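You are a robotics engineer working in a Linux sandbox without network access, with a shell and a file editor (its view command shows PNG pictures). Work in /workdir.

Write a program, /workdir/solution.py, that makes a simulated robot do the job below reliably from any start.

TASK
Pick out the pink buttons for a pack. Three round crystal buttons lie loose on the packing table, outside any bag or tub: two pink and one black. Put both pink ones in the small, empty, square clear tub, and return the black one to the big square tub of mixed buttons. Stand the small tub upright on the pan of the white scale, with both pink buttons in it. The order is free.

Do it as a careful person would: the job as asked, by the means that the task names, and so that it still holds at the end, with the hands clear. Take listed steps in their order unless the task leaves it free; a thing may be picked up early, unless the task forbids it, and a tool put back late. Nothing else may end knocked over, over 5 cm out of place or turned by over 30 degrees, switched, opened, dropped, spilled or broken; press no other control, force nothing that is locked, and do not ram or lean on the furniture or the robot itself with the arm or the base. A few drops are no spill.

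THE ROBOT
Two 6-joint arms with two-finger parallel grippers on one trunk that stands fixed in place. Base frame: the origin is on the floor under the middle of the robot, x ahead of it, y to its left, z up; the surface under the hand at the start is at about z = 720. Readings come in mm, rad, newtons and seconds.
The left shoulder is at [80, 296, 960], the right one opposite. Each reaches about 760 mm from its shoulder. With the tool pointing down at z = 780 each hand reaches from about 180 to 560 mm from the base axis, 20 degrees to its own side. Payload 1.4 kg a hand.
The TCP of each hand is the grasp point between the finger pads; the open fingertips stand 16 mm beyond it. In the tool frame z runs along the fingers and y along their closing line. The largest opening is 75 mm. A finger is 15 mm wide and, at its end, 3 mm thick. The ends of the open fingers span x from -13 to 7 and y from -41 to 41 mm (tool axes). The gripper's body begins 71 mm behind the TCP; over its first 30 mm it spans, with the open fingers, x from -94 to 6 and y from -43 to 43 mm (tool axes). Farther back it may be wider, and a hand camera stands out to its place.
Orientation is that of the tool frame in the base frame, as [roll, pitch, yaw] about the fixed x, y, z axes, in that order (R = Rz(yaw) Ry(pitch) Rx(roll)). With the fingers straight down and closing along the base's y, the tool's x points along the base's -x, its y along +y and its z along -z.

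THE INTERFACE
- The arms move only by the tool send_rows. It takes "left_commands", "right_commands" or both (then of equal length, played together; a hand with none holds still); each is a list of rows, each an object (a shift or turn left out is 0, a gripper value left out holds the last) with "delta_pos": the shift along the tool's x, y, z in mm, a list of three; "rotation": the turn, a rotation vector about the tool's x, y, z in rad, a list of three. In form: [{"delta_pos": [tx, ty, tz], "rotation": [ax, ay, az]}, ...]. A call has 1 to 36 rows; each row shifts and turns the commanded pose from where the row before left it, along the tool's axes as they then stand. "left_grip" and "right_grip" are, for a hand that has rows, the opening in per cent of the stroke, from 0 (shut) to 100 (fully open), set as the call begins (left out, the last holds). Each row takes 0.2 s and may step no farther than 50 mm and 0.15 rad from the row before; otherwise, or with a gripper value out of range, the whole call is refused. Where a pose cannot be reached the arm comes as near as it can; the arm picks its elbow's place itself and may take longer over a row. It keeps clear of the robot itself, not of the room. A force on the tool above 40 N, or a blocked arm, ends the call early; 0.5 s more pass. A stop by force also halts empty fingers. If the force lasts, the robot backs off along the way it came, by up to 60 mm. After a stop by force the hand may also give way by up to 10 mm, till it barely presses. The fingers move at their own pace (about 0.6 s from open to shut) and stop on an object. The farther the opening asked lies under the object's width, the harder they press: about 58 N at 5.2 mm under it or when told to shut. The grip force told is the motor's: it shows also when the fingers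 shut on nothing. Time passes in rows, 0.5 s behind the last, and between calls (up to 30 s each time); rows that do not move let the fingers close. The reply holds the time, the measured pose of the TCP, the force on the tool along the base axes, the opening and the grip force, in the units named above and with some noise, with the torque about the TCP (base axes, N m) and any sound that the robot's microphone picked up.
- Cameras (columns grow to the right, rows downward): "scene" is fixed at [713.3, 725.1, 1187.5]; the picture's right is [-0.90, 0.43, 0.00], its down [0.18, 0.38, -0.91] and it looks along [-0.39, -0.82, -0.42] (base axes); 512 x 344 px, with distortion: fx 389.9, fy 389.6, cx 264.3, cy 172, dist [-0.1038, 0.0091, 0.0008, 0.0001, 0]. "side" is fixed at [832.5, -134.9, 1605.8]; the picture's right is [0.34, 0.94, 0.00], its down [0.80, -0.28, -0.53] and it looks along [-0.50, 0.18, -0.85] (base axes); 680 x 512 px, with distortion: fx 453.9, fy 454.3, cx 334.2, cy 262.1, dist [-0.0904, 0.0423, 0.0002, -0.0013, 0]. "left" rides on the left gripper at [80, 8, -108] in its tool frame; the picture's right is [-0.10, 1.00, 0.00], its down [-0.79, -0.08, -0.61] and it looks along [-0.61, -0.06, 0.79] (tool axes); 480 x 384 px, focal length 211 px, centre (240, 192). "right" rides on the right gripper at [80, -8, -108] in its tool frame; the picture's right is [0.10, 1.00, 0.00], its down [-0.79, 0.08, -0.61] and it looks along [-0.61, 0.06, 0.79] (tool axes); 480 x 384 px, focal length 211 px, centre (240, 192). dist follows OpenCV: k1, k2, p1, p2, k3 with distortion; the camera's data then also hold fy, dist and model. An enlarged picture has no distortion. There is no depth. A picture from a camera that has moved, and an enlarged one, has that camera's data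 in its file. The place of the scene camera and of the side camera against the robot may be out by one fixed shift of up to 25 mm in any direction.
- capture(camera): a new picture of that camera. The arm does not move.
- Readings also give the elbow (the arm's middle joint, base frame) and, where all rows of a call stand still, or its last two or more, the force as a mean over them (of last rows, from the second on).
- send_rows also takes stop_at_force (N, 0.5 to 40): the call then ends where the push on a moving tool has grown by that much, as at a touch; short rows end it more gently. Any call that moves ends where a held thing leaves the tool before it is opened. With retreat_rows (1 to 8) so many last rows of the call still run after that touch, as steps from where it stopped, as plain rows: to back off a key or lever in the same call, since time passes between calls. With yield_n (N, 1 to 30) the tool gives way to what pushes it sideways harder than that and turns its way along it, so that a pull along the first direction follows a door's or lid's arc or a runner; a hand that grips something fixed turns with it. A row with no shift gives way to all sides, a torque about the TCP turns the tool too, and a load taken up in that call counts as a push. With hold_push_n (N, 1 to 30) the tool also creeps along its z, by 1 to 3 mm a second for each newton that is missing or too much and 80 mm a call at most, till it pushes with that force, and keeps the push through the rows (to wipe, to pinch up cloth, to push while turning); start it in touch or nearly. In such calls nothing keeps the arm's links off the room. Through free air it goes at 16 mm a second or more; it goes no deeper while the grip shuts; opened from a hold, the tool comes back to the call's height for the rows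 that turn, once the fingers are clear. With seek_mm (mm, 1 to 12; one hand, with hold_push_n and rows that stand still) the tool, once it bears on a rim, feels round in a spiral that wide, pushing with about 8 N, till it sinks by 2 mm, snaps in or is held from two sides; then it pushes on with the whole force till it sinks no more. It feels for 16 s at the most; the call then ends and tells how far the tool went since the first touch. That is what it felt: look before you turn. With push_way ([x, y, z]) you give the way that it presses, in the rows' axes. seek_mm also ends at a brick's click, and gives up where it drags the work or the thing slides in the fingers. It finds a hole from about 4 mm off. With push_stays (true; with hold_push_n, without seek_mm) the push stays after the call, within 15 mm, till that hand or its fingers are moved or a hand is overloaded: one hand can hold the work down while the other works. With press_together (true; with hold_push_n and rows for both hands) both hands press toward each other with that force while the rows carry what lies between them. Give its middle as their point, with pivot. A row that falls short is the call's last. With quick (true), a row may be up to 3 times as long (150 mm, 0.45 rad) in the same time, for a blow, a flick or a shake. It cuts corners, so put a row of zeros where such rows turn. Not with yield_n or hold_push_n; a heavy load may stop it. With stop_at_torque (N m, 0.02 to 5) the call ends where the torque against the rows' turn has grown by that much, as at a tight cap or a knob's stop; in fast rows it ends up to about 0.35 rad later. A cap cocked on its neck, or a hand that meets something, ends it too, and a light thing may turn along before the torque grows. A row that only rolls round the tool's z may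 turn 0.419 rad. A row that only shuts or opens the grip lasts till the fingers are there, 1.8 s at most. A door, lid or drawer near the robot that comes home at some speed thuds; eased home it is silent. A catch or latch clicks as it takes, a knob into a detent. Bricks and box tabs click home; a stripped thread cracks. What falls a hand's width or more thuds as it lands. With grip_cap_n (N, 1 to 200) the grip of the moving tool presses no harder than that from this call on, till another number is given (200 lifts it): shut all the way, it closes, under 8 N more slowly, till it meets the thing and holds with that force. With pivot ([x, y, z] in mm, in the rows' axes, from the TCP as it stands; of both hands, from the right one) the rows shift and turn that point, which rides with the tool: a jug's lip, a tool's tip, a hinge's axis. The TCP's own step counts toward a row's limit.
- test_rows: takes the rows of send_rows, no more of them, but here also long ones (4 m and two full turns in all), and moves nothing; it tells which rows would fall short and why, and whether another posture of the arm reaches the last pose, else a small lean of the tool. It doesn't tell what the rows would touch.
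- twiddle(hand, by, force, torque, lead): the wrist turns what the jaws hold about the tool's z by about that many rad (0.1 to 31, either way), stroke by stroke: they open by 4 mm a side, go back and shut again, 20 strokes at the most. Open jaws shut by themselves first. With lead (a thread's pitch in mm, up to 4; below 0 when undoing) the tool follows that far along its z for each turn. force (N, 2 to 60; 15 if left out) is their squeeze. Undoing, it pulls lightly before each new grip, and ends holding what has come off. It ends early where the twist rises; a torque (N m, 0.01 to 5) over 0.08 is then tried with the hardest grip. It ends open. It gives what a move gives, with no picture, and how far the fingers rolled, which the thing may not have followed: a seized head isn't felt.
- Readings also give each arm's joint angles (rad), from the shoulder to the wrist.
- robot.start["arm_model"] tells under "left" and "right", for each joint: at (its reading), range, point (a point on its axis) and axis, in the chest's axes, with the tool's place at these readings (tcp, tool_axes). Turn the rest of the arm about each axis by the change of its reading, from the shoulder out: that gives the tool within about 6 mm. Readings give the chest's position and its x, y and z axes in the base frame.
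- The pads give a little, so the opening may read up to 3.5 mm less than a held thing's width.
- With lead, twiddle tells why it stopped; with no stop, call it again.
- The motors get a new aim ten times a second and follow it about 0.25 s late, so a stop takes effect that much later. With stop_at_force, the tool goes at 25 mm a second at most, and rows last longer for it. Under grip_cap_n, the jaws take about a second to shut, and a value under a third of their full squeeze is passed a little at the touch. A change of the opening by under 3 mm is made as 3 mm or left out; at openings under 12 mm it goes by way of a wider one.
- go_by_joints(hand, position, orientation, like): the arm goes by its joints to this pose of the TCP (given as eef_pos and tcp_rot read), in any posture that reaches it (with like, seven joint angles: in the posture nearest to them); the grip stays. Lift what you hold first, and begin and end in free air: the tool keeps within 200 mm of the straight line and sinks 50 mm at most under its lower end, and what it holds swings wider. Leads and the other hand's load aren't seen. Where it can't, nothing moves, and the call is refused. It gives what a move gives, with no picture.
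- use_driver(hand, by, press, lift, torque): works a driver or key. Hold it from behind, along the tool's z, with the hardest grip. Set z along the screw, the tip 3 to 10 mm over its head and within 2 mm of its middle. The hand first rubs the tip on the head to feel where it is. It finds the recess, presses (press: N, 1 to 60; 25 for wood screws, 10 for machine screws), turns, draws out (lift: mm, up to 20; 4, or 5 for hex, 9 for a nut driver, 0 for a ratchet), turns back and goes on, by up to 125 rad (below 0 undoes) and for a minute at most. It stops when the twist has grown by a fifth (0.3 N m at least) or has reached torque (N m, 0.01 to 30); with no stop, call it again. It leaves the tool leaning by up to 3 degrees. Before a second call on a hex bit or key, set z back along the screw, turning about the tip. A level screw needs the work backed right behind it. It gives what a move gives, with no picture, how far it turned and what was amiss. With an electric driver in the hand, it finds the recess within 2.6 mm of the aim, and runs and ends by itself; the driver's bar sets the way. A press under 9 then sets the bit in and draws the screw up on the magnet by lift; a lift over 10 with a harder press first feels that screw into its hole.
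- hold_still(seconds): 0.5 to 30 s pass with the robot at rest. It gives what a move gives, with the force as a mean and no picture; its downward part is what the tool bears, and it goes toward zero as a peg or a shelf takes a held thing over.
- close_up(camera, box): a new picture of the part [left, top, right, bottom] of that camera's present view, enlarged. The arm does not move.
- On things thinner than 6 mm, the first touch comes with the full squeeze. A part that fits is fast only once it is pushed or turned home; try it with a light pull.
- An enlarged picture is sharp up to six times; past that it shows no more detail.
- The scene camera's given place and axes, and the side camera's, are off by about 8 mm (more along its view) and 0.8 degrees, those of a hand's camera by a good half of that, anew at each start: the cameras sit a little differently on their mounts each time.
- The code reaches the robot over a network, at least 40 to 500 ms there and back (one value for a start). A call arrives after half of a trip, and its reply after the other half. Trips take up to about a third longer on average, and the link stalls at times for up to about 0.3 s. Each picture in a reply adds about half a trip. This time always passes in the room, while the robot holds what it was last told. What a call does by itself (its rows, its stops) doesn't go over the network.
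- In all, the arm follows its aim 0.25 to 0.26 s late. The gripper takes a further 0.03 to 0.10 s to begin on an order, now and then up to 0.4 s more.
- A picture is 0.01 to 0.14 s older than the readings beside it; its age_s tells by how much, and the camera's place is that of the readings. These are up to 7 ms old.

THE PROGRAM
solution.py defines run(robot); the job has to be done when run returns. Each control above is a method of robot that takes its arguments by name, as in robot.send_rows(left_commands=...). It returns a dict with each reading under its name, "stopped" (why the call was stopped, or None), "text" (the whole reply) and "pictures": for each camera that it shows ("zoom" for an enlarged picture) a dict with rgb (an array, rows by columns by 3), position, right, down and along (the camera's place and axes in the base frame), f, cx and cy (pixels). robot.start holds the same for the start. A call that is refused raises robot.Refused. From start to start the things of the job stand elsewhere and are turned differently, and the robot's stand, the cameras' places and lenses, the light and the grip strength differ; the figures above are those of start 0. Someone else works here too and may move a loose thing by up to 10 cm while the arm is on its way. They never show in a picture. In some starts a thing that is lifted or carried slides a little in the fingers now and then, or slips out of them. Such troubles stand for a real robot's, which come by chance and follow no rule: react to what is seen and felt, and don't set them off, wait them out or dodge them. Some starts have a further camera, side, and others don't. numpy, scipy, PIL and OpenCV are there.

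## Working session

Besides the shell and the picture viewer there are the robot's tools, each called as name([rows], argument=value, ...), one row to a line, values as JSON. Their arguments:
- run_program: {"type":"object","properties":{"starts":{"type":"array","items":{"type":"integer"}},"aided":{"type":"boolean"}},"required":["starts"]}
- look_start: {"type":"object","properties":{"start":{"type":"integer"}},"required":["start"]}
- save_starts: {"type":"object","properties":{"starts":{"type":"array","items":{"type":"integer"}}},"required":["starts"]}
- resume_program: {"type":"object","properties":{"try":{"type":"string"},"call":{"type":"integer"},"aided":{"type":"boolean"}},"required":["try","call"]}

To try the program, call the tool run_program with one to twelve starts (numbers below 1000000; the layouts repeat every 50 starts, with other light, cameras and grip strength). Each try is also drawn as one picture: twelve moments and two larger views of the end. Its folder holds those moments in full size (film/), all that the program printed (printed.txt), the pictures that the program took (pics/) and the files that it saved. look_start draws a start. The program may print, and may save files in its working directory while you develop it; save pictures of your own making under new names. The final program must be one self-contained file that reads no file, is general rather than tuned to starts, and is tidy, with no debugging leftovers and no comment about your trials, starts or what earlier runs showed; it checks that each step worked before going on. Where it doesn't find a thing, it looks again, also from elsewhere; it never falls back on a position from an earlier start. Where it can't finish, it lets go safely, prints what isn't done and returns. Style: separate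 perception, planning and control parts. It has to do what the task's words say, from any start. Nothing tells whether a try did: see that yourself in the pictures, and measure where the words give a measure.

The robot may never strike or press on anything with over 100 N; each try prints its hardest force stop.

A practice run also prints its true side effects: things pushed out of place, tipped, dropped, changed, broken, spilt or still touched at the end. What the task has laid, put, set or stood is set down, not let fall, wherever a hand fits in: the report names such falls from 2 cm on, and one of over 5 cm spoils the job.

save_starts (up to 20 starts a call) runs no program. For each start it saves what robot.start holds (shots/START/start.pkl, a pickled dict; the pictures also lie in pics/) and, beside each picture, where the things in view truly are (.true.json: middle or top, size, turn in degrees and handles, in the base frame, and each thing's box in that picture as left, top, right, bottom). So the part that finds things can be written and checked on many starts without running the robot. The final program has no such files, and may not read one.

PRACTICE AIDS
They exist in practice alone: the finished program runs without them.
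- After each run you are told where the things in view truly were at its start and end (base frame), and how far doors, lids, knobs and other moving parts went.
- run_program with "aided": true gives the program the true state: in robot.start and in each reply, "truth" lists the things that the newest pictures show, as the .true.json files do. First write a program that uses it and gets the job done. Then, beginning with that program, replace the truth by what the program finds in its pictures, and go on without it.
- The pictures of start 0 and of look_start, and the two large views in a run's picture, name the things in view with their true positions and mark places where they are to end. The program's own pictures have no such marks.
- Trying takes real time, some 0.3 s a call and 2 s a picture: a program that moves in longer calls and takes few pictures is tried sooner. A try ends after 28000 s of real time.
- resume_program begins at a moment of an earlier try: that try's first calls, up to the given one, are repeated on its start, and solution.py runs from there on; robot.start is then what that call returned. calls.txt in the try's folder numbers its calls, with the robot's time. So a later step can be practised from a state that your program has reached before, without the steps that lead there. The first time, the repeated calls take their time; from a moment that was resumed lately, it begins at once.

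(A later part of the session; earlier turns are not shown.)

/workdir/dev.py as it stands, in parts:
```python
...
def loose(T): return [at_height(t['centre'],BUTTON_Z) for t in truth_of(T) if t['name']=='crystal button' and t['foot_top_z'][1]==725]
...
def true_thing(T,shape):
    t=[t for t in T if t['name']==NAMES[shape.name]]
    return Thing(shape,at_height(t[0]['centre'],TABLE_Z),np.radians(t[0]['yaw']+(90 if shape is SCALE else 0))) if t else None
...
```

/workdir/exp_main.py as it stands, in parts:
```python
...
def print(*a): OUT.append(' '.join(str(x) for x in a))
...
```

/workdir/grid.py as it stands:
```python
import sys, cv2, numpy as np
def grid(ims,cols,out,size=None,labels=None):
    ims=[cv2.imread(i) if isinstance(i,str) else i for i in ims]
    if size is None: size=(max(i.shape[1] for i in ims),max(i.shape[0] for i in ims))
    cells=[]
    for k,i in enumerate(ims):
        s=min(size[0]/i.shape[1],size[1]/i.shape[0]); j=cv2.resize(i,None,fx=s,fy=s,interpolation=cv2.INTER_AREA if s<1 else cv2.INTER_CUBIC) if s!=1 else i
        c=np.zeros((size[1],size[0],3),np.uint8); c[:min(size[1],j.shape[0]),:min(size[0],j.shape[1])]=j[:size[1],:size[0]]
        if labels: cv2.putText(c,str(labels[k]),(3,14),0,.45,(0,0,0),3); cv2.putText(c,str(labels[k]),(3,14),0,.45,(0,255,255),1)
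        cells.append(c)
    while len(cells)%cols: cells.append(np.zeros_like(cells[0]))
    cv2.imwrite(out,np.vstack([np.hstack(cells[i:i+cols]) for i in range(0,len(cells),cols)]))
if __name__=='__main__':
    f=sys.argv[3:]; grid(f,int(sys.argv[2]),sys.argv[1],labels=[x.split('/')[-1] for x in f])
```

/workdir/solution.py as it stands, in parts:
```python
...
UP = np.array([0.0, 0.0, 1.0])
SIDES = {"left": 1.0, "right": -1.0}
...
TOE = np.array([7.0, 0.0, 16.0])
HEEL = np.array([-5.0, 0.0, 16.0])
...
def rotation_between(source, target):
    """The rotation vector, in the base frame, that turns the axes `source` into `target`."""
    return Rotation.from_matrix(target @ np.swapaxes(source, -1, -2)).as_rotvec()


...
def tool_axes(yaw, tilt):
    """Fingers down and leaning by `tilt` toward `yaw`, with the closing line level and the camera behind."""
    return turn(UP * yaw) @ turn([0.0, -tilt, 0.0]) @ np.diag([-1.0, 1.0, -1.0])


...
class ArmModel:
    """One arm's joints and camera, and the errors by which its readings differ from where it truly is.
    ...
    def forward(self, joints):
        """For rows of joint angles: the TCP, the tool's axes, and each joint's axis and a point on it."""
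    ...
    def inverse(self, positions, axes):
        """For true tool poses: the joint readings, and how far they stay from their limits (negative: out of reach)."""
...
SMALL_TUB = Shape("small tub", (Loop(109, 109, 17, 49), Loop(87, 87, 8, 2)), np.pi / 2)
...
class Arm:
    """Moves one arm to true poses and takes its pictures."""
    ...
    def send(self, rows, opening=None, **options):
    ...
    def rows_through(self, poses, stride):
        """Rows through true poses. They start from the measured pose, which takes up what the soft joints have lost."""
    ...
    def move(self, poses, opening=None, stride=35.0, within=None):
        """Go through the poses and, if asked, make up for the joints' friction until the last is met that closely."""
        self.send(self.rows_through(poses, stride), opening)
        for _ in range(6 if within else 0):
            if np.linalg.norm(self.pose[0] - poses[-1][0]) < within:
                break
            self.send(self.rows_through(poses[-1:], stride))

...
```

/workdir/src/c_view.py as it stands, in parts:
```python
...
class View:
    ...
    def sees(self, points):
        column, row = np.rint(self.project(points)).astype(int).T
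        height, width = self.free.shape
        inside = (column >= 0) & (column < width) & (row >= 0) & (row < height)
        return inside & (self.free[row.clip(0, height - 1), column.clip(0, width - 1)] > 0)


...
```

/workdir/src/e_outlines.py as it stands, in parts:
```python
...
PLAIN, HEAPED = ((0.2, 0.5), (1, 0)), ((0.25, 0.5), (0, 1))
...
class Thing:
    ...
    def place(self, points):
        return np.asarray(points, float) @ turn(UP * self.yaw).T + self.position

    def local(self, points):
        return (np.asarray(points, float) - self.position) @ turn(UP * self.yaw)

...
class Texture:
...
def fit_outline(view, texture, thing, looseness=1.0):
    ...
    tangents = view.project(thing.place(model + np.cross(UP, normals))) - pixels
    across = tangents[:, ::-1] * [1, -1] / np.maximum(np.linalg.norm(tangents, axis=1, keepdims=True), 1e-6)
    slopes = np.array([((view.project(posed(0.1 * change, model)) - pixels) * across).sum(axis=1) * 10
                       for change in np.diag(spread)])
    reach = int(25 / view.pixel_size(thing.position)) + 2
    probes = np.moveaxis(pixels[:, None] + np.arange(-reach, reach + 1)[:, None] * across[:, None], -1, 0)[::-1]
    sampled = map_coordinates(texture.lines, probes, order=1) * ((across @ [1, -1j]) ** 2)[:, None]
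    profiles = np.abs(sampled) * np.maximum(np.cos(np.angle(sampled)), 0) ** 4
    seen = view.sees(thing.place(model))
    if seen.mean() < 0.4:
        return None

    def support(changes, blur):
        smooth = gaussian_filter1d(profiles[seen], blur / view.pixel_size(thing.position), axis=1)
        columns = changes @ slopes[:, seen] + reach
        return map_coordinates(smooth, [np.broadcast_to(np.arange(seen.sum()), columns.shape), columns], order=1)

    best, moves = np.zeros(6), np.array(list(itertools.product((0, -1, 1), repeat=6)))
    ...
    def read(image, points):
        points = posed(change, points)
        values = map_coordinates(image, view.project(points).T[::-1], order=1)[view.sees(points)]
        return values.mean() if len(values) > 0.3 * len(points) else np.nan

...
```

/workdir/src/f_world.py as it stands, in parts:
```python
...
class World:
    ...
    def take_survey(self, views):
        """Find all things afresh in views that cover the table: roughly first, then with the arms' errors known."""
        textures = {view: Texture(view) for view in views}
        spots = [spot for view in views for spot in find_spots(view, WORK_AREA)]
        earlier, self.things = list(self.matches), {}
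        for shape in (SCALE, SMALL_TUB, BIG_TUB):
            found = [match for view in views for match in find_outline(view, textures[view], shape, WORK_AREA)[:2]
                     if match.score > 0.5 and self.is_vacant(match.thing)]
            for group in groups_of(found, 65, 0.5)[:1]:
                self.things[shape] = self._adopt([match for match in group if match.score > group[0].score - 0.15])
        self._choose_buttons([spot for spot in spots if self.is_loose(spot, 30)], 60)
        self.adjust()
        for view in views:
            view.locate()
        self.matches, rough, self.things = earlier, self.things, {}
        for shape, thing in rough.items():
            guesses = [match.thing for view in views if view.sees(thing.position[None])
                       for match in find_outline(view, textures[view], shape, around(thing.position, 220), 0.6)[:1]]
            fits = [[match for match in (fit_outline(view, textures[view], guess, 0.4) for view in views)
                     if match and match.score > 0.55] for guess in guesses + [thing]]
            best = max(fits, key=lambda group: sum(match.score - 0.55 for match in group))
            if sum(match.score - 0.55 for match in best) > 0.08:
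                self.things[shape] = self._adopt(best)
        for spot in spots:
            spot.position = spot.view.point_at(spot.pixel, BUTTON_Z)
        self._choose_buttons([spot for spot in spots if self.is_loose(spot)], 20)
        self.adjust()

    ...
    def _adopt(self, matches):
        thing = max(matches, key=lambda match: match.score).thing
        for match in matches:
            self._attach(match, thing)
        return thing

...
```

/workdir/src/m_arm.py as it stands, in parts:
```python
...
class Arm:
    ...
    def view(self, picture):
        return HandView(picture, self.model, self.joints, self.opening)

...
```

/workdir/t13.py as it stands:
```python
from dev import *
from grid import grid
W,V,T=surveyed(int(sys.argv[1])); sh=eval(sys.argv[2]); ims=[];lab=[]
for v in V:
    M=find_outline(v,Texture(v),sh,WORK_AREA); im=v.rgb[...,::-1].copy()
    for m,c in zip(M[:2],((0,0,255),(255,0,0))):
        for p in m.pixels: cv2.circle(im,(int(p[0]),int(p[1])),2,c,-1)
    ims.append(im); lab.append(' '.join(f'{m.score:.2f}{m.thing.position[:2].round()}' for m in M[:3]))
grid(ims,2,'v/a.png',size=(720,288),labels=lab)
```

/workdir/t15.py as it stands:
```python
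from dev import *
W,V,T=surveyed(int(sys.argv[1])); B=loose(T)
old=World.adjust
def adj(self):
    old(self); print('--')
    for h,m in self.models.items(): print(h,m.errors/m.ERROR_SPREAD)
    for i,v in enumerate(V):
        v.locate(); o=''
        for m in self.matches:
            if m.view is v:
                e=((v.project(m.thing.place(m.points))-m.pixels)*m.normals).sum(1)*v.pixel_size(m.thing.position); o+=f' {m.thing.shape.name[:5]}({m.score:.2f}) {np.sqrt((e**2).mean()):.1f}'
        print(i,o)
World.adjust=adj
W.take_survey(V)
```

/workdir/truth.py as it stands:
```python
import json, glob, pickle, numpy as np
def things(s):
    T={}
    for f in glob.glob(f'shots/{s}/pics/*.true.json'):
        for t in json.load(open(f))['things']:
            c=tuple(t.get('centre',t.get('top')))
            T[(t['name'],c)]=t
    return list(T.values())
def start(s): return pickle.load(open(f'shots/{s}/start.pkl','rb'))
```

```bash
cd /workdir && python - <<'EOF'
s=open('src/e_outlines.py').read()
s=s.replace('''    seen = view.sees(thing.place(model))
''','''    if thing.shape.filling is HEAPED:  # the far rim stands clear of the heap, whose own edge must not pass for it
        far = ((thing.local(view.position) - model) * normals).sum(axis=1) < -40
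        profiles[far] *= 1 - map_coordinates(texture.speckle, probes[:, far], order=1)
    seen = view.sees(thing.place(model))
''')
open('src/e_outlines.py','w').write(s)
s=open('src/f_world.py').read()
s=s.replace('''                self.things[shape] = self._adopt([match for match in group if match.score > group[0].score - 0.15])
''','''                self.things[shape] = self._adopt(group[:1] + [match for match in group[1:] if match.score > 0.7])
''')
open('src/f_world.py','w').write(s)
EOF
python t13.py 2 BIG_TUB; python t15.py 2;  python t15.py 29
```

```text
--
left [ 0.   0.1  0.6  1.5  0.5  0.7  0.  -0.   0.3  0.8 -0.4 -0.7 -1.1  0.4  1.8  0.2  0.3 -0.3]
right [-0.  -0.5  0.2  0.6 -0.  -0.2  0.   0.   0.   1.6 -1.  -0.4  0.2  0.5 -0.8  0.5 -0.   0.2]
0  small(0.87) 1.1
1  small(0.74) 0.9 black(1.00) 0.4
2  black(1.00) 0.6
3  pink (1.00) 0.2
4  pink (1.00) 0.1 black(1.00) 1.8
5  pink (1.00) 0.5
6  scale(0.87) 0.8 pink (1.00) 0.6
7  big t(0.64) 1.9
8  scale(0.75) 1.3 pink (1.00) 0.3
9 
--
left [ 0.4  0.1  0.7  1.5  0.6  0.8  0.2  0.8  0.   0.8 -0.4 -0.9 -1.1  0.5  1.8  0.2  0.1 -0.4]
right [ 0.8 -0.3  0.6  0.8  0.6 -0.1 -0.2 -0.8  0.   1.4 -0.6 -1.   0.3  0.4 -0.7 -0.1  0.5  0.3]
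0  small(0.91) 0.6 pink (1.00) 2.1
1  small(0.75) 0.4 pink (1.00) 1.6 black(1.00) 0.2
2  big t(0.72) 1.6 pink (1.00) 0.9 black(1.00) 0.6
3  pink (1.00) 1.4 pink (1.00) 0.1
4  big t(0.57) 0.6 pink (1.00) 0.1 black(1.00) 1.4
5  pink (1.00) 1.5
6  scale(0.90) 0.7 pink (1.00) 0.8
7  big t(0.66) 1.6
8  scale(0.87) 0.7 pink (1.00) 0.6
9  scale(0.58) 0.6
--
left [ 0.4 -0.3 -0.  -0.6  0.2  1.8 -0.3  0.1 -0.   0.5  0.4 -0.8 -0.6 -0.2  1.3  0.4  0.1  0.3]
right [-0.3 -0.  -0.   0.2  0.7 -0.4  0.3 -0.1  0.1  0.7 -0.9 -0.5 -1.4 -0.8  2.4  0.4 -0.5 -0. ]
0  small(0.85) 1.3 pink (1.00) 1.5 black(1.00) 0.4
1  pink (1.00) 0.4 pink (1.00) 0.4
2  big t(0.67) 0.7 pink (1.00) 0.7
3  pink (1.00) 0.9 pink (1.00) 1.0 black(1.00) 0.8
4  pink (1.00) 0.6 black(1.00) 0.7
5  pink (1.00) 0.6
6  pink (1.00) 1.0
7 
8  scale(0.80) 0.4 pink (1.00) 0.9
9 
--
left [ 1.4 -0.2 -0.4 -0.7  0.3  1.8 -0.3  0.5 -0.2  0.6  0.3 -0.9 -0.6 -0.2  1.3  0.6  0.   0.3]
right [ 0.7 -0.  -0.   0.5  1.  -0.3  0.3 -0.5  0.   0.6 -0.8 -0.7 -1.4 -0.9  2.4  0.4 -0.4  0. ]
0  small(0.83) 0.8 pink (1.00) 1.6 black(1.00) 0.1
1  small(0.65) 0.4 big t(0.59) 0.7 pink (1.00) 0.9 pink (1.00) 0.2
2  big t(0.71) 1.0 pink (1.00) 0.4
3  big t(0.68) 0.5 pink (1.00) 1.7 pink (1.00) 0.7 black(1.00) 0.9
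4  big t(0.57) 1.3 pink (1.00) 1.0 black(1.00) 0.8
5  pink (1.00) 1.4
6  pink (1.00) 1.3
7  big t(0.57) 0.6
8  scale(0.84) 0.4 pink (1.00) 0.3
9  scale(0.72) 0.3
```

View /workdir/v/a.png

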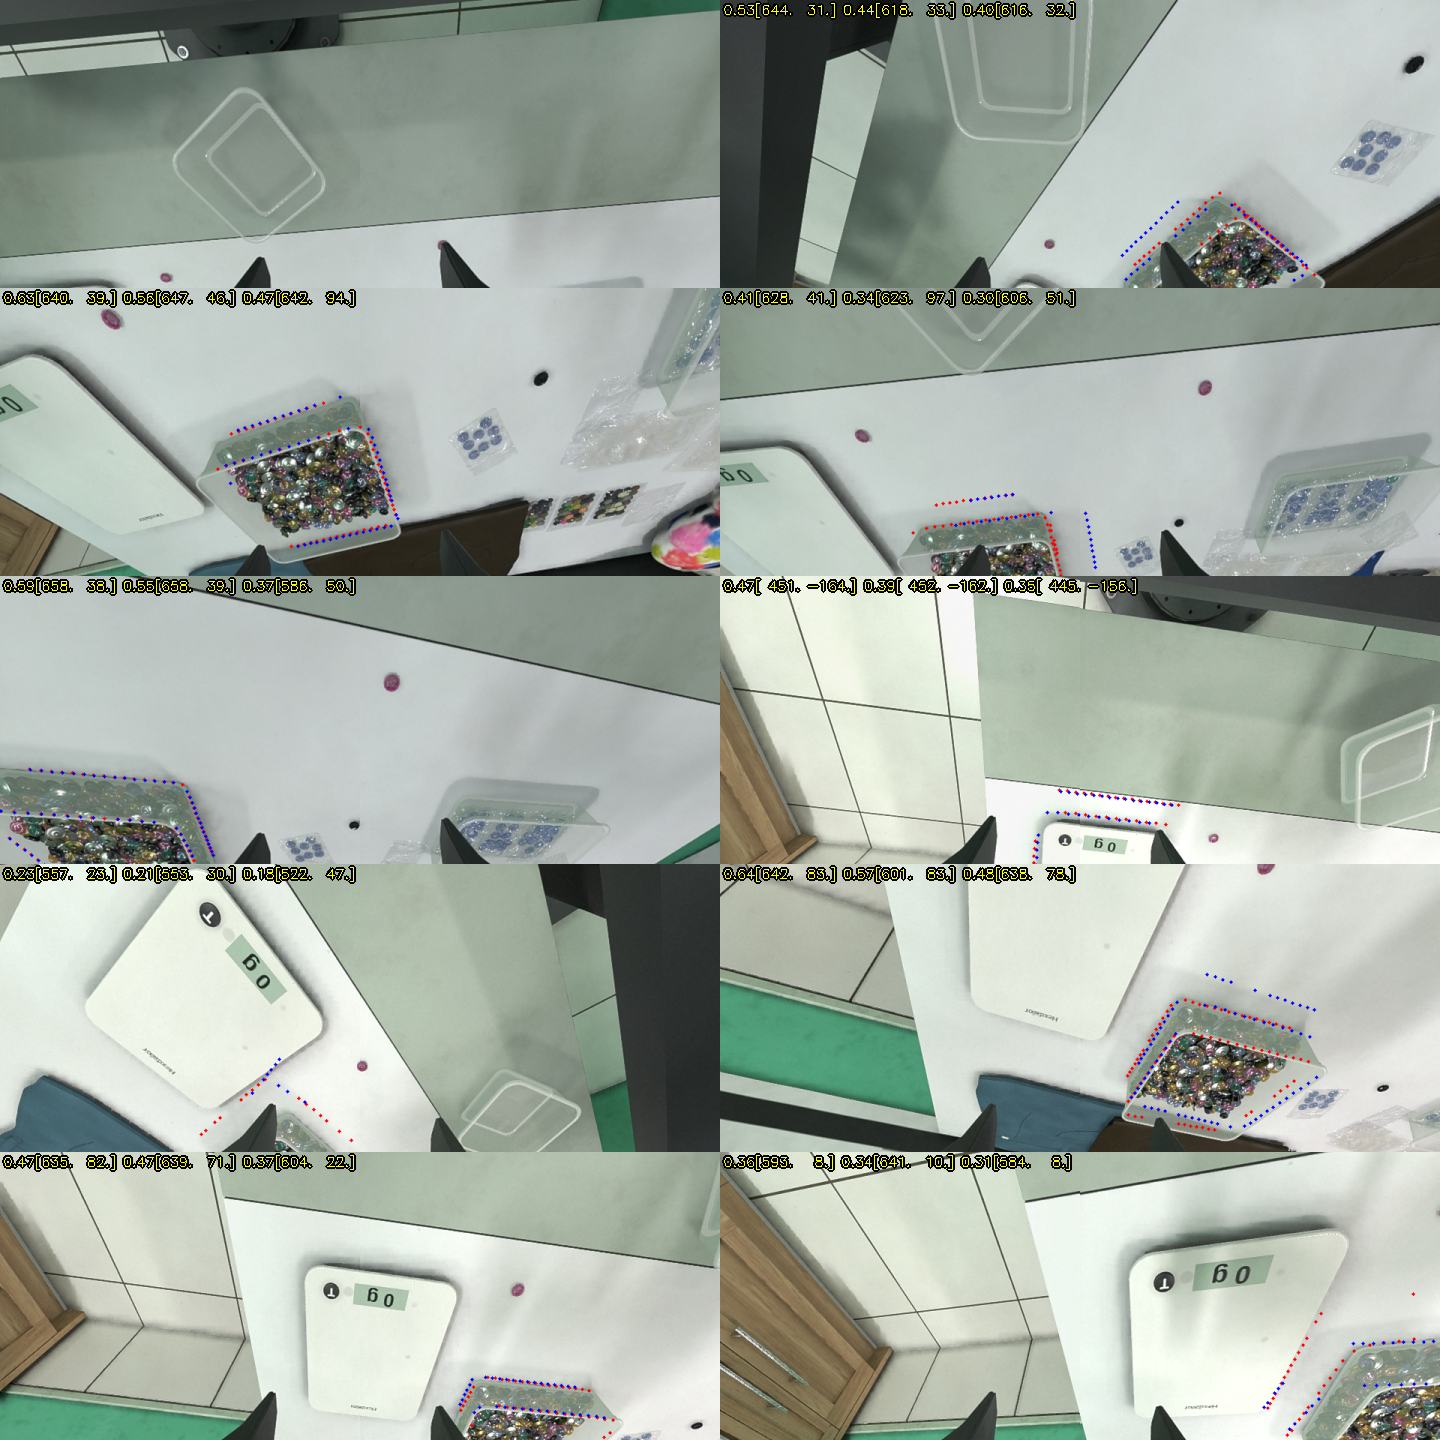

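```bash
cd /workdir && cat > exp_probe.py <<'EOF'
import pickle
OUT=[]
np.set_printoptions(precision=1,suppress=True,linewidth=200)
def TRACE(a,rows,options,r):
    extra=[l for l in r['text'].split('\n') if not l.startswith(('left_','right_','chest','time_s'))]
    OUT.append(f"{r['time_s']:.1f} {a.side} n{len(rows)} {({k:v for k,v in options.items() if k!='push_way'})} toe {a.read_tcp+a.read_axes@TOE} F {r[a.side+'_force']} w {a.opening} {extra or ''}")
def run(robot):
    A={h:Arm(robot,ArmModel(robot.start,h)) for h in SIDES}
    A['right'].move([(np.array([250,-430,980.]),tool_axes(-.44,0))],75)
    a=A['left']; R=np.radians
    a.move([(np.array([330,200,900.]),tool_axes(0,0))],30)
    for y,z,yaw in [(150,740,0),(150,780,0),(150,830,0),(150,900,0),(150,960,0),(0,740,0),(0,830,0),(0,900,0),(0,980,0),(0,740,-90),(0,800,-90),(0,850,-90),(0,900,-90),(0,980,-90),(300,740,0),(300,830,0),(100,740,-60)]:
        P=lambda x:(np.array([x,y,z],float),tool_axes(R(yaw),0))
        rows=a.rows_through([P(340)],300); rows=[{k:(np.sum([r[k] for r in rows],0)).tolist() for k in rows[0]}] if yaw==0 else rows
        n=len(rows); rows+=[{'delta_pos':(np.array([-12,0,0])@P(0)[1]).tolist()}]*21
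        r=robot.test_rows(left_commands=rows); OUT.append(f'{y,z,yaw} first {n}: '+r['text'][:330].replace('\n',' '))
    Z=[{'delta_pos':[0,0,0]}]
    for (x,y,tilt) in((330,350,6),(480,330,6),(650,330,33)):
        ax=tool_axes(0,R(tilt)); at=lambda h:(np.array([x,y,720.+h])-ax@TOE,ax); down=(-UP@ax).tolist()
        for push in(2,4):
            OUT.append(f'--- {x} push {push}')
            a.move([at(70)]); a.move([at(15)],within=3)
            for n in(5,5,10): a.send(Z*n,hold_push_n=push,push_way=down)
            a.send(Z*2)
            a.send(Z,opening=10,grip_cap_n=20); a.send(Z,opening=30)
        OUT.append('--- steps'); a.move([at(70)]); a.move([at(15)],within=3)
        for k in range(6): a.send([{'delta_pos':(6*np.array(down)).tolist()}])
        a.move([at(100)])
    open('out.txt','w').write('\n'.join(OUT))
EOF
cat src/[a-z]_*.py exp_probe.py > solution.py
```

```text
(no output)
```

run_program(starts=[14], aided=true)

```text
start 14: the program crashed; ended at 64 s after 51 calls; force stops 0; side effects: pack tub is still touched; picture: runs/008_start14/film.png
truly, at the start (base frame, mm): crystal button middle [509.0, 241.0, 723.0], turned -70.0 degrees; small tub middle [247.0, -1.0, 745.0], turned -114.0 degrees; crystal button middle [375.0, -161.0, 723.0], turned -114.0 degrees; button scale pan top [528.0, -280.0, 738.0], turned -90.0 degrees; crystal button middle [558.0, 196.0, 723.0], turned 157.0 degrees; square tub middle [570.0, -47.0, 754.0], turned 26.0 degrees; button scale tare button middle [424.0, -335.0, 739.0], slid to -0.0 (shut 0.0, open 2.0); button scale middle [510.0, -280.0, 729.0], turned -90.0 degrees; lilac crystal button middle [524.0, 399.0, 728.0], turned 55.0 degrees; lilac crystal button middle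 [525.0, 384.0, 728.0], turned 84.0 degrees; lilac crystal button middle [534.0, 374.0, 729.0], turned 42.0 degrees; narrow zip bag of eight lilac buttons middle [550.0, 442.0, 734.0], its own corners [[597.0, 418.0, 728.0], [594.0, 471.0, 729.0], [502.0, 466.0, 738.0], [505.0, 413.0, 737.0]], 100% lying open; oblong tub middle [552.0, 442.0, 745.0], turned -87.0 degrees; narrow zip bag of lilac buttons and one teal middle [552.0, 497.0, 734.0], its own corners [[505.0, 521.0, 729.0], [508.0, 469.0, 730.0], [601.0, 474.0, 737.0], [597.0, 527.0, 737.0]], 100% lying open; narrow zip bag of blue buttons middle [553.0, 442.0, 727.0], its own corners [[505.0, 466.0, 729.0], [508.0, 413.0, 729.0], [601.0, 419.0, 726.0], [598.0, 471.0, 726.0]], 100% lying open; lilac crystal button middle [548.0, 376.0, 732.0], turned -13.0 degrees
truly, at the end (base frame, mm): crystal button middle [509.0, 241.0, 723.0], turned -70.0 degrees; small tub middle [247.0, -1.0, 745.0], turned -114.0 degrees; crystal button middle [375.0, -161.0, 723.0], turned -114.0 degrees; button scale pan top [528.0, -280.0, 738.0], turned -90.0 degrees; crystal button middle [558.0, 196.0, 723.0], turned 157.0 degrees; square tub middle [570.0, -47.0, 754.0], turned 26.0 degrees; lilac crystal button middle [536.0, 375.0, 728.0], turned 42.0 degrees; lilac crystal button middle [527.0, 385.0, 728.0], turned 81.0 degrees; lilac crystal button middle [549.0, 377.0, 730.0], turned -14.0 degrees; narrow zip bag of seven lilac buttons middle [557.0, 389.0, 734.0], its own corners [[511.0, 412.0, 729.0], [514.0, 359.0, 729.0], [606.0, 365.0, 737.0], [603.0, 418.0, 737.0]], 100% lying open; narrow zip bag of lilac buttons and one blue middle [562.0, 389.0, 727.0], its own corners [[610.0, 366.0, 729.0], [606.0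, 419.0, 729.0], [513.0, 413.0, 726.0], [516.0, 360.0, 725.0]], 100% lying open; narrow zip bag of eight lilac buttons middle [553.0, 443.0, 734.0], its own corners [[600.0, 419.0, 728.0], [598.0, 472.0, 728.0], [505.0, 468.0, 737.0], [508.0, 415.0, 736.0]], 100% lying open; oblong tub middle [556.0, 444.0, 745.0], turned -87.0 degrees; narrow zip bag of blue buttons middle [556.0, 444.0, 727.0], its own corners [[508.0, 467.0, 729.0], [512.0, 414.0, 729.0], [605.0, 420.0, 726.0], [602.0, 473.0, 726.0]], 100% lying open; narrow zip bag middle [631.0, 325.0, 722.0], its own corners [[591.0, 355.0, 721.0], [587.0, 300.0, 722.0], [667.0, 295.0, 723.0], [671.0, 350.0, 721.0]], 100% lying open; narrow zip bag of lilac buttons and one teal middle [555.0, 498.0, 734.0], its own corners [[508.0, 522.0, 728.0], [511.0, 469.0, 730.0], [603.0, 475.0, 737.0], [600.0, 528.0, 735.0]], 100% lying open
truly, parts that move: button scale tare button slides from 0 (shut) to 2 (open) mm: -0 at the start, -0 to -0 on the way, -0 at the end
Traceback (most recent call last):
  File "solution.py", line 828, in run
    a.move([at(70)]); a.move([at(15)],within=3)
                      ~~~~~~^^^^^^^^^^^^^^^^^^^
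  File "solution.py", line 794, in move
    self.send(self.rows_through(poses[-1:], stride))
    ~~~~~~~~~^^^^^^^^^^^^^^^^^^^^^^^^^^^^^^^^^^^^^^^
  File "solution.py", line 771, in send
    raise Setback(f"the {self.side} arm was stopped: {reply['stopped']}")
<run_path>.Setback: the left arm was stopped: stopped in row 1 (left hand): the arm was blocked (hand on something outside); the commanded pose is now the measured one
```

```bash
cd /workdir && cat runs/008_start14/out.txt | cut -c1-330
```

```text
cat: runs/008_start14/out.txt: No such file or directory
```

```bash
cd /workdir && python - <<'EOF'
s=open('exp_probe.py').read()
s=s.replace('def run(robot):\n','def run(robot):\n    try: run2(robot)\n    finally: open("out.txt","w").write("\\n".join(OUT))\ndef run2(robot):\n').replace('(650,330,33)','(640,170,33)').replace('(480,330,6)','(480,150,6)')
open('exp_probe.py','w').write(s)
EOF
cat src/[a-z]_*.py exp_probe.py > solution.py
```

```text
(no output)
```

run_program(starts=[14], aided=true)

```text
start 14: the program ran to its end; ended at 158 s after 111 calls; force stops 0; side effects: none; picture: runs/009_start14/film.png
truly, at the start (base frame, mm): crystal button middle [509.0, 241.0, 723.0], turned -70.0 degrees; small tub middle [247.0, -1.0, 745.0], turned -114.0 degrees; crystal button middle [375.0, -161.0, 723.0], turned -114.0 degrees; button scale pan top [528.0, -280.0, 738.0], turned -90.0 degrees; crystal button middle [558.0, 196.0, 723.0], turned 157.0 degrees; square tub middle [570.0, -47.0, 754.0], turned 26.0 degrees; button scale tare button middle [424.0, -335.0, 739.0], slid to -0.0 (shut 0.0, open 2.0); button scale middle [510.0, -280.0, 729.0], turned -90.0 degrees; lilac crystal button middle [524.0, 399.0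, 728.0], turned 55.0 degrees; lilac crystal button middle [525.0, 384.0, 728.0], turned 84.0 degrees; lilac crystal button middle [534.0, 374.0, 729.0], turned 42.0 degrees; narrow zip bag of eight lilac buttons middle [550.0, 442.0, 734.0], its own corners [[597.0, 418.0, 728.0], [594.0, 471.0, 729.0], [502.0, 466.0, 738.0], [505.0, 413.0, 737.0]], 100% lying open; oblong tub middle [552.0, 442.0, 745.0], turned -87.0 degrees; narrow zip bag of lilac buttons and one teal middle [552.0, 497.0, 734.0], its own corners [[505.0, 521.0, 729.0], [508.0, 469.0, 730.0], [601.0, 474.0, 737.0], [597.0, 527.0, 737.0]], 100% lying open; narrow zip bag of blue buttons middle [553.0, 442.0, 727.0], its own corners [[505.0, 466.0, 729.0], [508.0, 413.0, 729.0], [601.0, 419.0, 726.0], [598.0, 471.0, 726.0]], 100% lying open; lilac crystal button middle [548.0, 376.0, 732.0], turned -13.0 degrees
truly, at the end (base frame, mm): crystal button middle [509.0, 241.0, 723.0], turned -70.0 degrees; small tub middle [247.0, -1.0, 745.0], turned -114.0 degrees; crystal button middle [375.0, -161.0, 723.0], turned -114.0 degrees; button scale pan top [528.0, -280.0, 738.0], turned -90.0 degrees; crystal button middle [558.0, 196.0, 723.0], turned 157.0 degrees; square tub middle [570.0, -47.0, 754.0], turned 26.0 degrees; small zip bag middle [606.0, 192.0, 725.0], its own corners [[555.0, 193.0, 731.0], [596.0, 150.0, 735.0], [653.0, 185.0, 723.0], [626.0, 237.0, 723.0]], 84% lying open; lilac crystal button middle [617.0, 187.0, 723.0], turned -33.0 degrees; lilac crystal button middle [601.0, 188.0, 723.0], turned -80.0 degrees; lilac crystal button middle [598.0, 175.0, 723.0], turned 80.0 degrees; lilac crystal button middle [600.0, 206.0, 723.0], turned -58.0 degrees; lilac crystal button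 middle [587.0, 185.0, 723.0], turned 17.0 degrees; lilac crystal button middle [584.0, 172.0, 724.0], turned -17.0 degrees; lilac crystal button middle [588.0, 199.0, 723.0], turned -97.0 degrees; lilac crystal button middle [576.0, 192.0, 724.0], turned -23.0 degrees; narrow zip bag middle [631.0, 325.0, 722.0], its own corners [[591.0, 355.0, 721.0], [587.0, 300.0, 722.0], [667.0, 295.0, 723.0], [671.0, 350.0, 721.0]], 100% lying open
truly, parts that move: button scale tare button slides from 0 (shut) to 2 (open) mm: -0 at the start, -0 to -0 on the way, -0 at the end
```

```bash
cd /workdir && cat runs/009_start14/out.txt | cut -c1-260 | sed 's/hold_push_n/push/; s/ left//' | awk 'NR<=48 || NR>=100'
```

```text
2.5 right n9 {'right_grip': 100.0} toe [ 242.2 -427.8  964.3] F [-2.7, 2.3, -1.4] w 75.1 ["right joints allow a turn about the tool's z of: [2.269, -1.92]"]
5.0 n8 {'left_grip': 40.0} toe [319.3 198.6 886.4] F [-4.6, 1.1, -0.2] w 30.2 ["left joints allow a turn about the tool's z of: [2.443, -1.745]"]
(150, 740, 0) first 1: hand would fall short: row 8, 9, 10, 11, 12, 13, 14, 15, 16, 17, 18, 19, 20, 21, 22 (row 8: the arm would meet the robot's body; short by 5.0 mm and 0.0 rad; no clear posture reaches the last pose from here)
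(150, 780, 0) first 1: hand would fall short: row 16, 17, 18, 19, 20, 21, 22 (row 16: the arm would meet the robot's body; short by 6.0 mm and 0.0 rad; no clear posture reaches the last pose from here)
(150, 830, 0) first 1: hand would fall short: row 16, 17, 18, 19, 20, 21, 22 (row 16: the arm would meet the robot's body; short by 6.0 mm and 0.0 rad; no clear posture reaches the last pose from here)
(150, 900, 0) first 1: every row is in reach
(150, 960, 0) first 1: every row is in reach
(0, 740, 0) first 1: hand would fall short: row 8, 9, 10, 11, 12, 13, 14, 15, 16, 17, 18, 19, 20, 21, 22 (row 8: the arm would meet the robot's body; short by 5.0 mm and 0.0 rad; no clear posture reaches the last pose from here)
(0, 830, 0) first 1: hand would fall short: row 16, 17, 18, 19, 20, 21, 22 (row 16: the arm would meet the robot's body; short by 6.0 mm and 0.0 rad; no clear posture reaches the last pose from here)
(0, 900, 0) first 1: every row is in reach
(0, 980, 0) first 1: every row is in reach
(0, 740, -90) first 14: hand would fall short: row 26, 27, 28, 29, 30, 31, 32, 33, 34, 35 (row 26: the arm would meet the robot's body; short by 8.0 mm and 0.0 rad; no clear posture reaches the last pose from here)
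(0, 800, -90) first 14: hand would fall short: row 26, 27, 28, 29, 30, 31, 32, 33, 34, 35 (row 26: the arm would meet the robot's body; short by 5.0 mm and 0.0 rad; no clear posture reaches the last pose from here)
(0, 850, -90) first 14: hand would fall short: row 28, 29, 30, 31, 32, 33, 34, 35 (row 28: the arm would meet the robot's body; short by 11.0 mm and 0.0 rad; no clear posture reaches the last pose from here)
(0, 900, -90) first 14: every row is in reach
(0, 980, -90) first 14: every row is in reach
(300, 740, 0) first 1: hand would fall short: row 8, 9, 10, 11, 12, 13, 14, 15, 16, 17, 18, 19, 20, 21, 22 (row 8: the arm would meet the robot's body; short by 6.0 mm and 0.0 rad; no clear posture reaches the last pose from here)
(300, 830, 0) first 1: hand would fall short: row 11, 12, 13, 14, 15, 16, 17, 18, 19, 20, 21, 22 (row 11: the arm would meet the robot's body; short by 6.0 mm and 0.0 rad; no clear posture reaches the last pose from here)
(100, 740, -60) first 9: hand would fall short: row 21, 22, 23, 24, 25, 26, 27, 28, 29, 30 (row 21: the arm would meet the robot's body; short by 12.0 mm and 0.0 rad; no clear posture reaches the last pose from here)
--- 330 push 2
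14.8 n6 {} toe [336.5 352.2 792.6] F [-1.9, -1.4, 2.3] w 30.2 ["left joints allow a turn about the tool's z of: [1.92, -2.269]"]
16.2 n2 {} toe [331.1 349.9 735.2] F [0.5, -0.3, 2.3] w 30.2 ["left joints allow a turn about the tool's z of: [1.92, -2.269]"]
18.2 n5 {'push': 2} toe [330.1 349.7 729.1] F [0.1, -1.4, 1.2] w 30.2 ["left joints allow a turn about the tool's z of: [1.92, -2.269]"]
20.1 n5 {'push': 2} toe [329.7 349.8 722.8] F [-0.7, -0.6, 2.5] w 30.2 ["left joints allow a turn about the tool's z of: [1.92, -2.269]"]
23.0 n10 {'push': 2} toe [330.  349.5 718.8] F [-1.5, -0.5, 6.0] w 30.2 ["left joints allow a turn about the tool's z of: [1.92, -2.269]"]
24.3 n2 {} toe [330.1 349.5 718.8] F [-1.3, 0.0, 6.1] w 30.2 ["left joints allow a turn about the tool's z of: [1.92, -2.269]"]
26.5 n1 {'grip_cap_n': 20, 'left_grip': 13.333333333333334} toe [330.8 352.1 718.6] F [-0.1, -0.7, 4.3] w 12.2 ["left joints allow a turn about the tool's z of: [1.92, -2.269]"]
28.2 n1 {'left_grip': 40.0} toe [330.7 344.4 719.8] F [1.2, -2.0, 0.7] w 29.3 ["left joints allow a turn about the tool's z of: [1.92, -2.269]"]
--- 330 push 4
29.7 n3 {} toe [323.  349.8 779.9] F [-0.7, 0.4, -2.3] w 29.6 ["left joints allow a turn about the tool's z of: [1.92, -2.269]"]
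31.1 n2 {} toe [337.7 352.4 742.3] F [-0.6, 0.6, 2.9] w 29.6 ["left joints allow a turn about the tool's z of: [1.92, -2.269]"]
32.2 n1 {} toe [329.5 350.9 734.7] F [0.0, -1.0, 2.1] w 29.6 ["left joints allow a turn about the tool's z of: [1.92, -2.269]"]
34.1 n5 {'push': 4} toe [330.1 351.6 723.3] F [-0.1, -0.8, 1.5] w 29.6 ["left joints allow a turn about the tool's z of: [1.92, -2.269]"]
36.0 n5 {'push': 4} toe [330.9 351.4 718.6] F [-0.7, -0.1, 5.1] w 29.6 ["left joints allow a turn about the tool's z of: [1.92, -2.269]"]
38.9 n10 {'push': 4} toe [330.9 351.3 718.4] F [-0.7, -0.2, 8.5] w 29.6 ["left joints allow a turn about the tool's z of: [1.92, -2.269]"]
40.2 n2 {} toe [330.9 351.3 718.4] F [-0.9, -0.7, 8.2] w 29.6 ["left joints allow a turn about the tool's z of: [1.92, -2.269]"]
42.4 n1 {'grip_cap_n': 20, 'left_grip': 13.333333333333334} toe [331.2 356.2 718.4] F [-2.2, -0.3, 6.3] w 11.3 ["left joints allow a turn about the tool's z of: [1.92, -2.269]"]
44.1 n1 {'left_grip': 40.0} toe [331.  350.9 719.2] F [-0.8, -1.8, 1.5] w 30.4 ["left joints allow a turn about the tool's z of: [1.92, -2.269]"]
--- steps
45.7 n3 {} toe [324.3 351.3 777. ] F [1.3, -0.4, -0.8] w 30.4 ["left joints allow a turn about the tool's z of: [1.92, -2.269]"]
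47.0 n2 {} toe [335.  350.9 742.3] F [-0.6, 1.1, 1.0] w 30.4 ["left joints allow a turn about the tool's z of: [1.92, -2.269]"]
48.2 n1 {} toe [329.  347.8 734.2] F [-2.0, -0.3, 2.9] w 30.4 ["left joints allow a turn about the tool's z of: [1.92, -2.269]"]
49.3 n1 {} toe [330.7 348.  728.2] F [-0.5, -0.1, 3.2] w 30.4 ["left joints allow a turn about the tool's z of: [1.92, -2.269]"]
50.5 n1 {} toe [330.2 347.5 721.6] F [-1.3, -0.5, 3.3] w 30.4 ["left joints allow a turn about the tool's z of: [1.92, -2.269]"]
51.6 n1 {} toe [330.1 348.1 718.8] F [0.1, -0.9, 5.7] w 30.4 ["left joints allow a turn about the tool's z of: [1.92, -2.269]"]
52.8 n1 {} toe [330.  348.4 718.4] F [-1.8, -0.3, 10.3] w 30.4 ["left joints allow a turn about the tool's z of: [1.92, -2.269]"]
53.9 n1 {} toe [330.1 348.4 717.9] F [-3.4, -0.8, 15.3] w 30.2 ["left joints allow a turn about the tool's z of: [1.92, -2.269]"]
55.0 n1 {} toe [330.1 348.7 717.1] F [-3.7, -1.9, 21.1] w 30.2 ["left joints allow a turn about the tool's z of: [1.92, -2.269]"]
129.4 n1 {} toe [638.7 170.7 730.3] F [7.1, -2.8, -1.8] w 29.6 ["left joints allow a turn about the tool's z of: [2.269, -1.745]"]
130.6 n1 {} toe [636.7 170.2 731.2] F [-7.4, 3.1, -0.5] w 29.6 ["left joints allow a turn about the tool's z of: [2.269, -1.745]"]
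131.7 n1 {} toe [639.3 170.  735.7] F [-3.7, 1.0, -1.9] w 29.6 ["left joints allow a turn about the tool's z of: [2.269, -1.745]"]
133.7 n5 {'push': 4} toe [646.6 167.8 739. ] F [-1.4, -0.1, 1.4] w 29.6 ["left joints allow a turn about the tool's z of: [2.269, -1.745]"]
135.6 n5 {'push': 4} toe [648.7 167.  728.9] F [-0.6, 0.5, 2.2] w 29.6 ["left joints allow a turn about the tool's z of: [2.269, -1.745]"]
138.5 n10 {'push': 4} toe [657.8 164.8 726.3] F [-6.1, 1.0, 4.0] w 29.6 ["left joints allow a turn about the tool's z of: [2.269, -1.745]"]
139.9 n2 {} toe [657.8 164.8 726.3] F [-5.1, 2.0, 5.0] w 29.6 ["left joints allow a turn about the tool's z of: [2.269, -1.745]"]
143.0 n1 {'grip_cap_n': 20, 'left_grip': 13.333333333333334} toe [663.3 164.5 726. ] F [-5.8, 1.6, 3.7] w 9.3 ["left joints allow a turn about the tool's z of: [2.269, -1.745]"]
144.3 n1 {'left_grip': 40.0} toe [663.4 164.1 726.5] F [-6.1, 2.0, 4.5] w 30.4 ["left joints allow a turn about the tool's z of: [2.269, -1.745]"]
--- steps
145.7 n2 {} toe [620.  175.1 749.9] F [4.1, -1.2, -2.4] w 30.4 ["left joints allow a turn about the tool's z of: [2.269, -1.745]"]
146.8 n1 {} toe [648.  168.2 750.9] F [-2.0, 1.3, 0.8] w 30.4 ["left joints allow a turn about the tool's z of: [2.269, -1.745]"]
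147.9 n1 {} toe [643.7 169.4 743.1] F [4.5, -0.7, 0.6] w 30.4 ["left joints allow a turn about the tool's z of: [2.269, -1.745]"]
149.0 n1 {} toe [639.4 169.8 736.5] F [-3.6, 1.3, 2.3] w 30.4 ["left joints allow a turn about the tool's z of: [2.269, -1.745]"]
150.2 n1 {} toe [638.2 169.6 731.2] F [0.0, 0.3, 1.5] w 30.4 ["left joints allow a turn about the tool's z of: [2.269, -1.745]"]
151.3 n1 {} toe [638.9 169.2 726.4] F [-2.1, 1.0, 2.1] w 30.4 ["left joints allow a turn about the tool's z of: [2.269, -1.745]"]
152.5 n1 {} toe [642.5 168.1 726. ] F [4.6, -1.5, 2.3] w 30.4 ["left joints allow a turn about the tool's z of: [2.269, -1.745]"]
153.8 n1 {} toe [645.4 167.5 725.7] F [-0.8, 1.5, 4.6] w 30.4 ["left joints allow a turn about the tool's z of: [2.269, -1.745]"]
154.9 n1 {} toe [649.5 166.3 725.5] F [-2.3, 0.8, 5.3] w 30.4 ["left joints allow a turn about the tool's z of: [2.269, -1.745]"]
156.0 n1 {} toe [652.9 165.7 725.4] F [-3.0, 0.7, 7.4] w 30.4 ["left joints allow a turn about the tool's z of: [2.269, -1.745]"]
157.6 n3 {} toe [621.3 175.7 775.6] F [-0.7, 0.5, -1.9] w 30.4 ["left joints allow a turn about the tool's z of: [2.269, -1.745]"]
```

```bash
cd /workdir && python - <<'EOF'
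from dev import *
import truth
for s in range(40):
    T=truth.things(s); B=loose(T); sm=true_thing(T,SMALL_TUB)
    n=[b[:2] for b in B if b[0]<275]
    if n or sm.position[0]<250: print(s,n,sm.position[:2],round(np.degrees(sm.yaw)%90))
EOF
cat > exp_probe.py <<'EOF'
import pickle
OUT=[];LOG=[]
np.set_printoptions(precision=1,suppress=True,linewidth=200)
def TRACE(a,rows,options,r): pass
def run(robot):
    try: run2(robot)
    finally: open("out.txt","w").write("\n".join(OUT)); pickle.dump(LOG,open('log.pkl','wb'))
def run2(robot):
    A={h:Arm(robot,ArmModel(robot.start,h)) for h in SIDES}; R=np.radians
    A['left'].move([(np.array([250,430,980.]),tool_axes(.44,0))],75)
    a=A['right']; a.move([(np.array([330,-150,900.]),tool_axes(0.5,0))],26)
    if robot.start['truth'] and any(t['name']=='small tub' and t['centre'][0]==247 for t in robot.start['truth']):
      for tilt in(-40,-30,-20,-10,0,15,30,45):
        o=f'tilt {tilt}:'
        for yaw in(0,30,60,75,90,105,120,140):
            ax=tool_axes(R(yaw),R(tilt)); P=lambda x:(np.array([x,-120,720.])-ax@(TOE if tilt>0 else HEEL),ax)
            if a.model.inverse(*P(300))[1][0]<0: o+=' ik '; continue
            rows=a.rows_through([P(300)],300); n=len(rows); rows+=[{'delta_pos':(np.array([-12,0,0])@ax).tolist()}]*min(14,36-n)
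            t=robot.test_rows(left_commands=None,right_commands=rows)['text'] if False else robot.test_rows(right_commands=rows)['text']
            import re
            m=re.search(r'\(row (\d+): (.*?); short by ([\d.]+)',t)
            o+=f" {300-12*(int(m[1])-n)+float(m[3]):.0f}{'' if 'body' in m[2] else '*'}" if m else ' free'
        OUT.append(o)
    for h,a in A.items():
        sg=SIDES[h]
        for (x,y,tilt) in((330,250,6),(600,250,33)):
            ax=tool_axes(0,R(tilt)); a.move([(np.array([x,y*sg,870.]),ax)]); q=lambda:a.model.inverse(a.read_tcp,a.read_axes)[0][0]
            c=q(); L=[(c,q())]
            for d in [-.07]+[.008]*8+[-.004]*5+[-.012]*4+[.002]*3:
                d=d*np.array([1,1,-1,1,1,1]); P,X,_,_=a.model.forward(np.array([c,c+d])); c=c+d
                a.send([{'delta_pos':((P[1]-P[0])@X[0]/2).tolist(),'rotation':(X[0].T@rotation_between(X[0],X[1])/2).tolist()}]*2); L.append((c,q()))
            LOG.append((h,x,np.array(L)))
        a.move([(np.array([250,430*sg,980.]),tool_axes(.44*sg,0))],75)
EOF
cat src/[a-z]_*.py exp_probe.py > solution.py
```

```text
1 [array([232.,  19.])] [221. 141.] 34
3 [array([263., -75.])] [263.  38.] 73
6 [array([ 251., -211.])] [347.   8.] 88
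8 [array([213., -19.])] [363. 148.] 25
9 [] [208. 172.] 89
10 [array([225.,   3.])] [232. 158.] 57
14 [] [247.  -1.] 66
15 [] [249. 158.] 76
18 [array([240., -73.])] [234.  89.] 79
21 [array([225., -97.])] [242. 206.] 53
24 [array([ 274., -187.])] [273.  28.] 85
26 [array([ 241., -281.])] [361. 127.] 82
28 [array([ 264., -237.])] [226.  59.] 0
32 [array([ 176., -103.])] [279.  71.] 42
33 [array([ 201., -122.])] [217. 163.] 74
```

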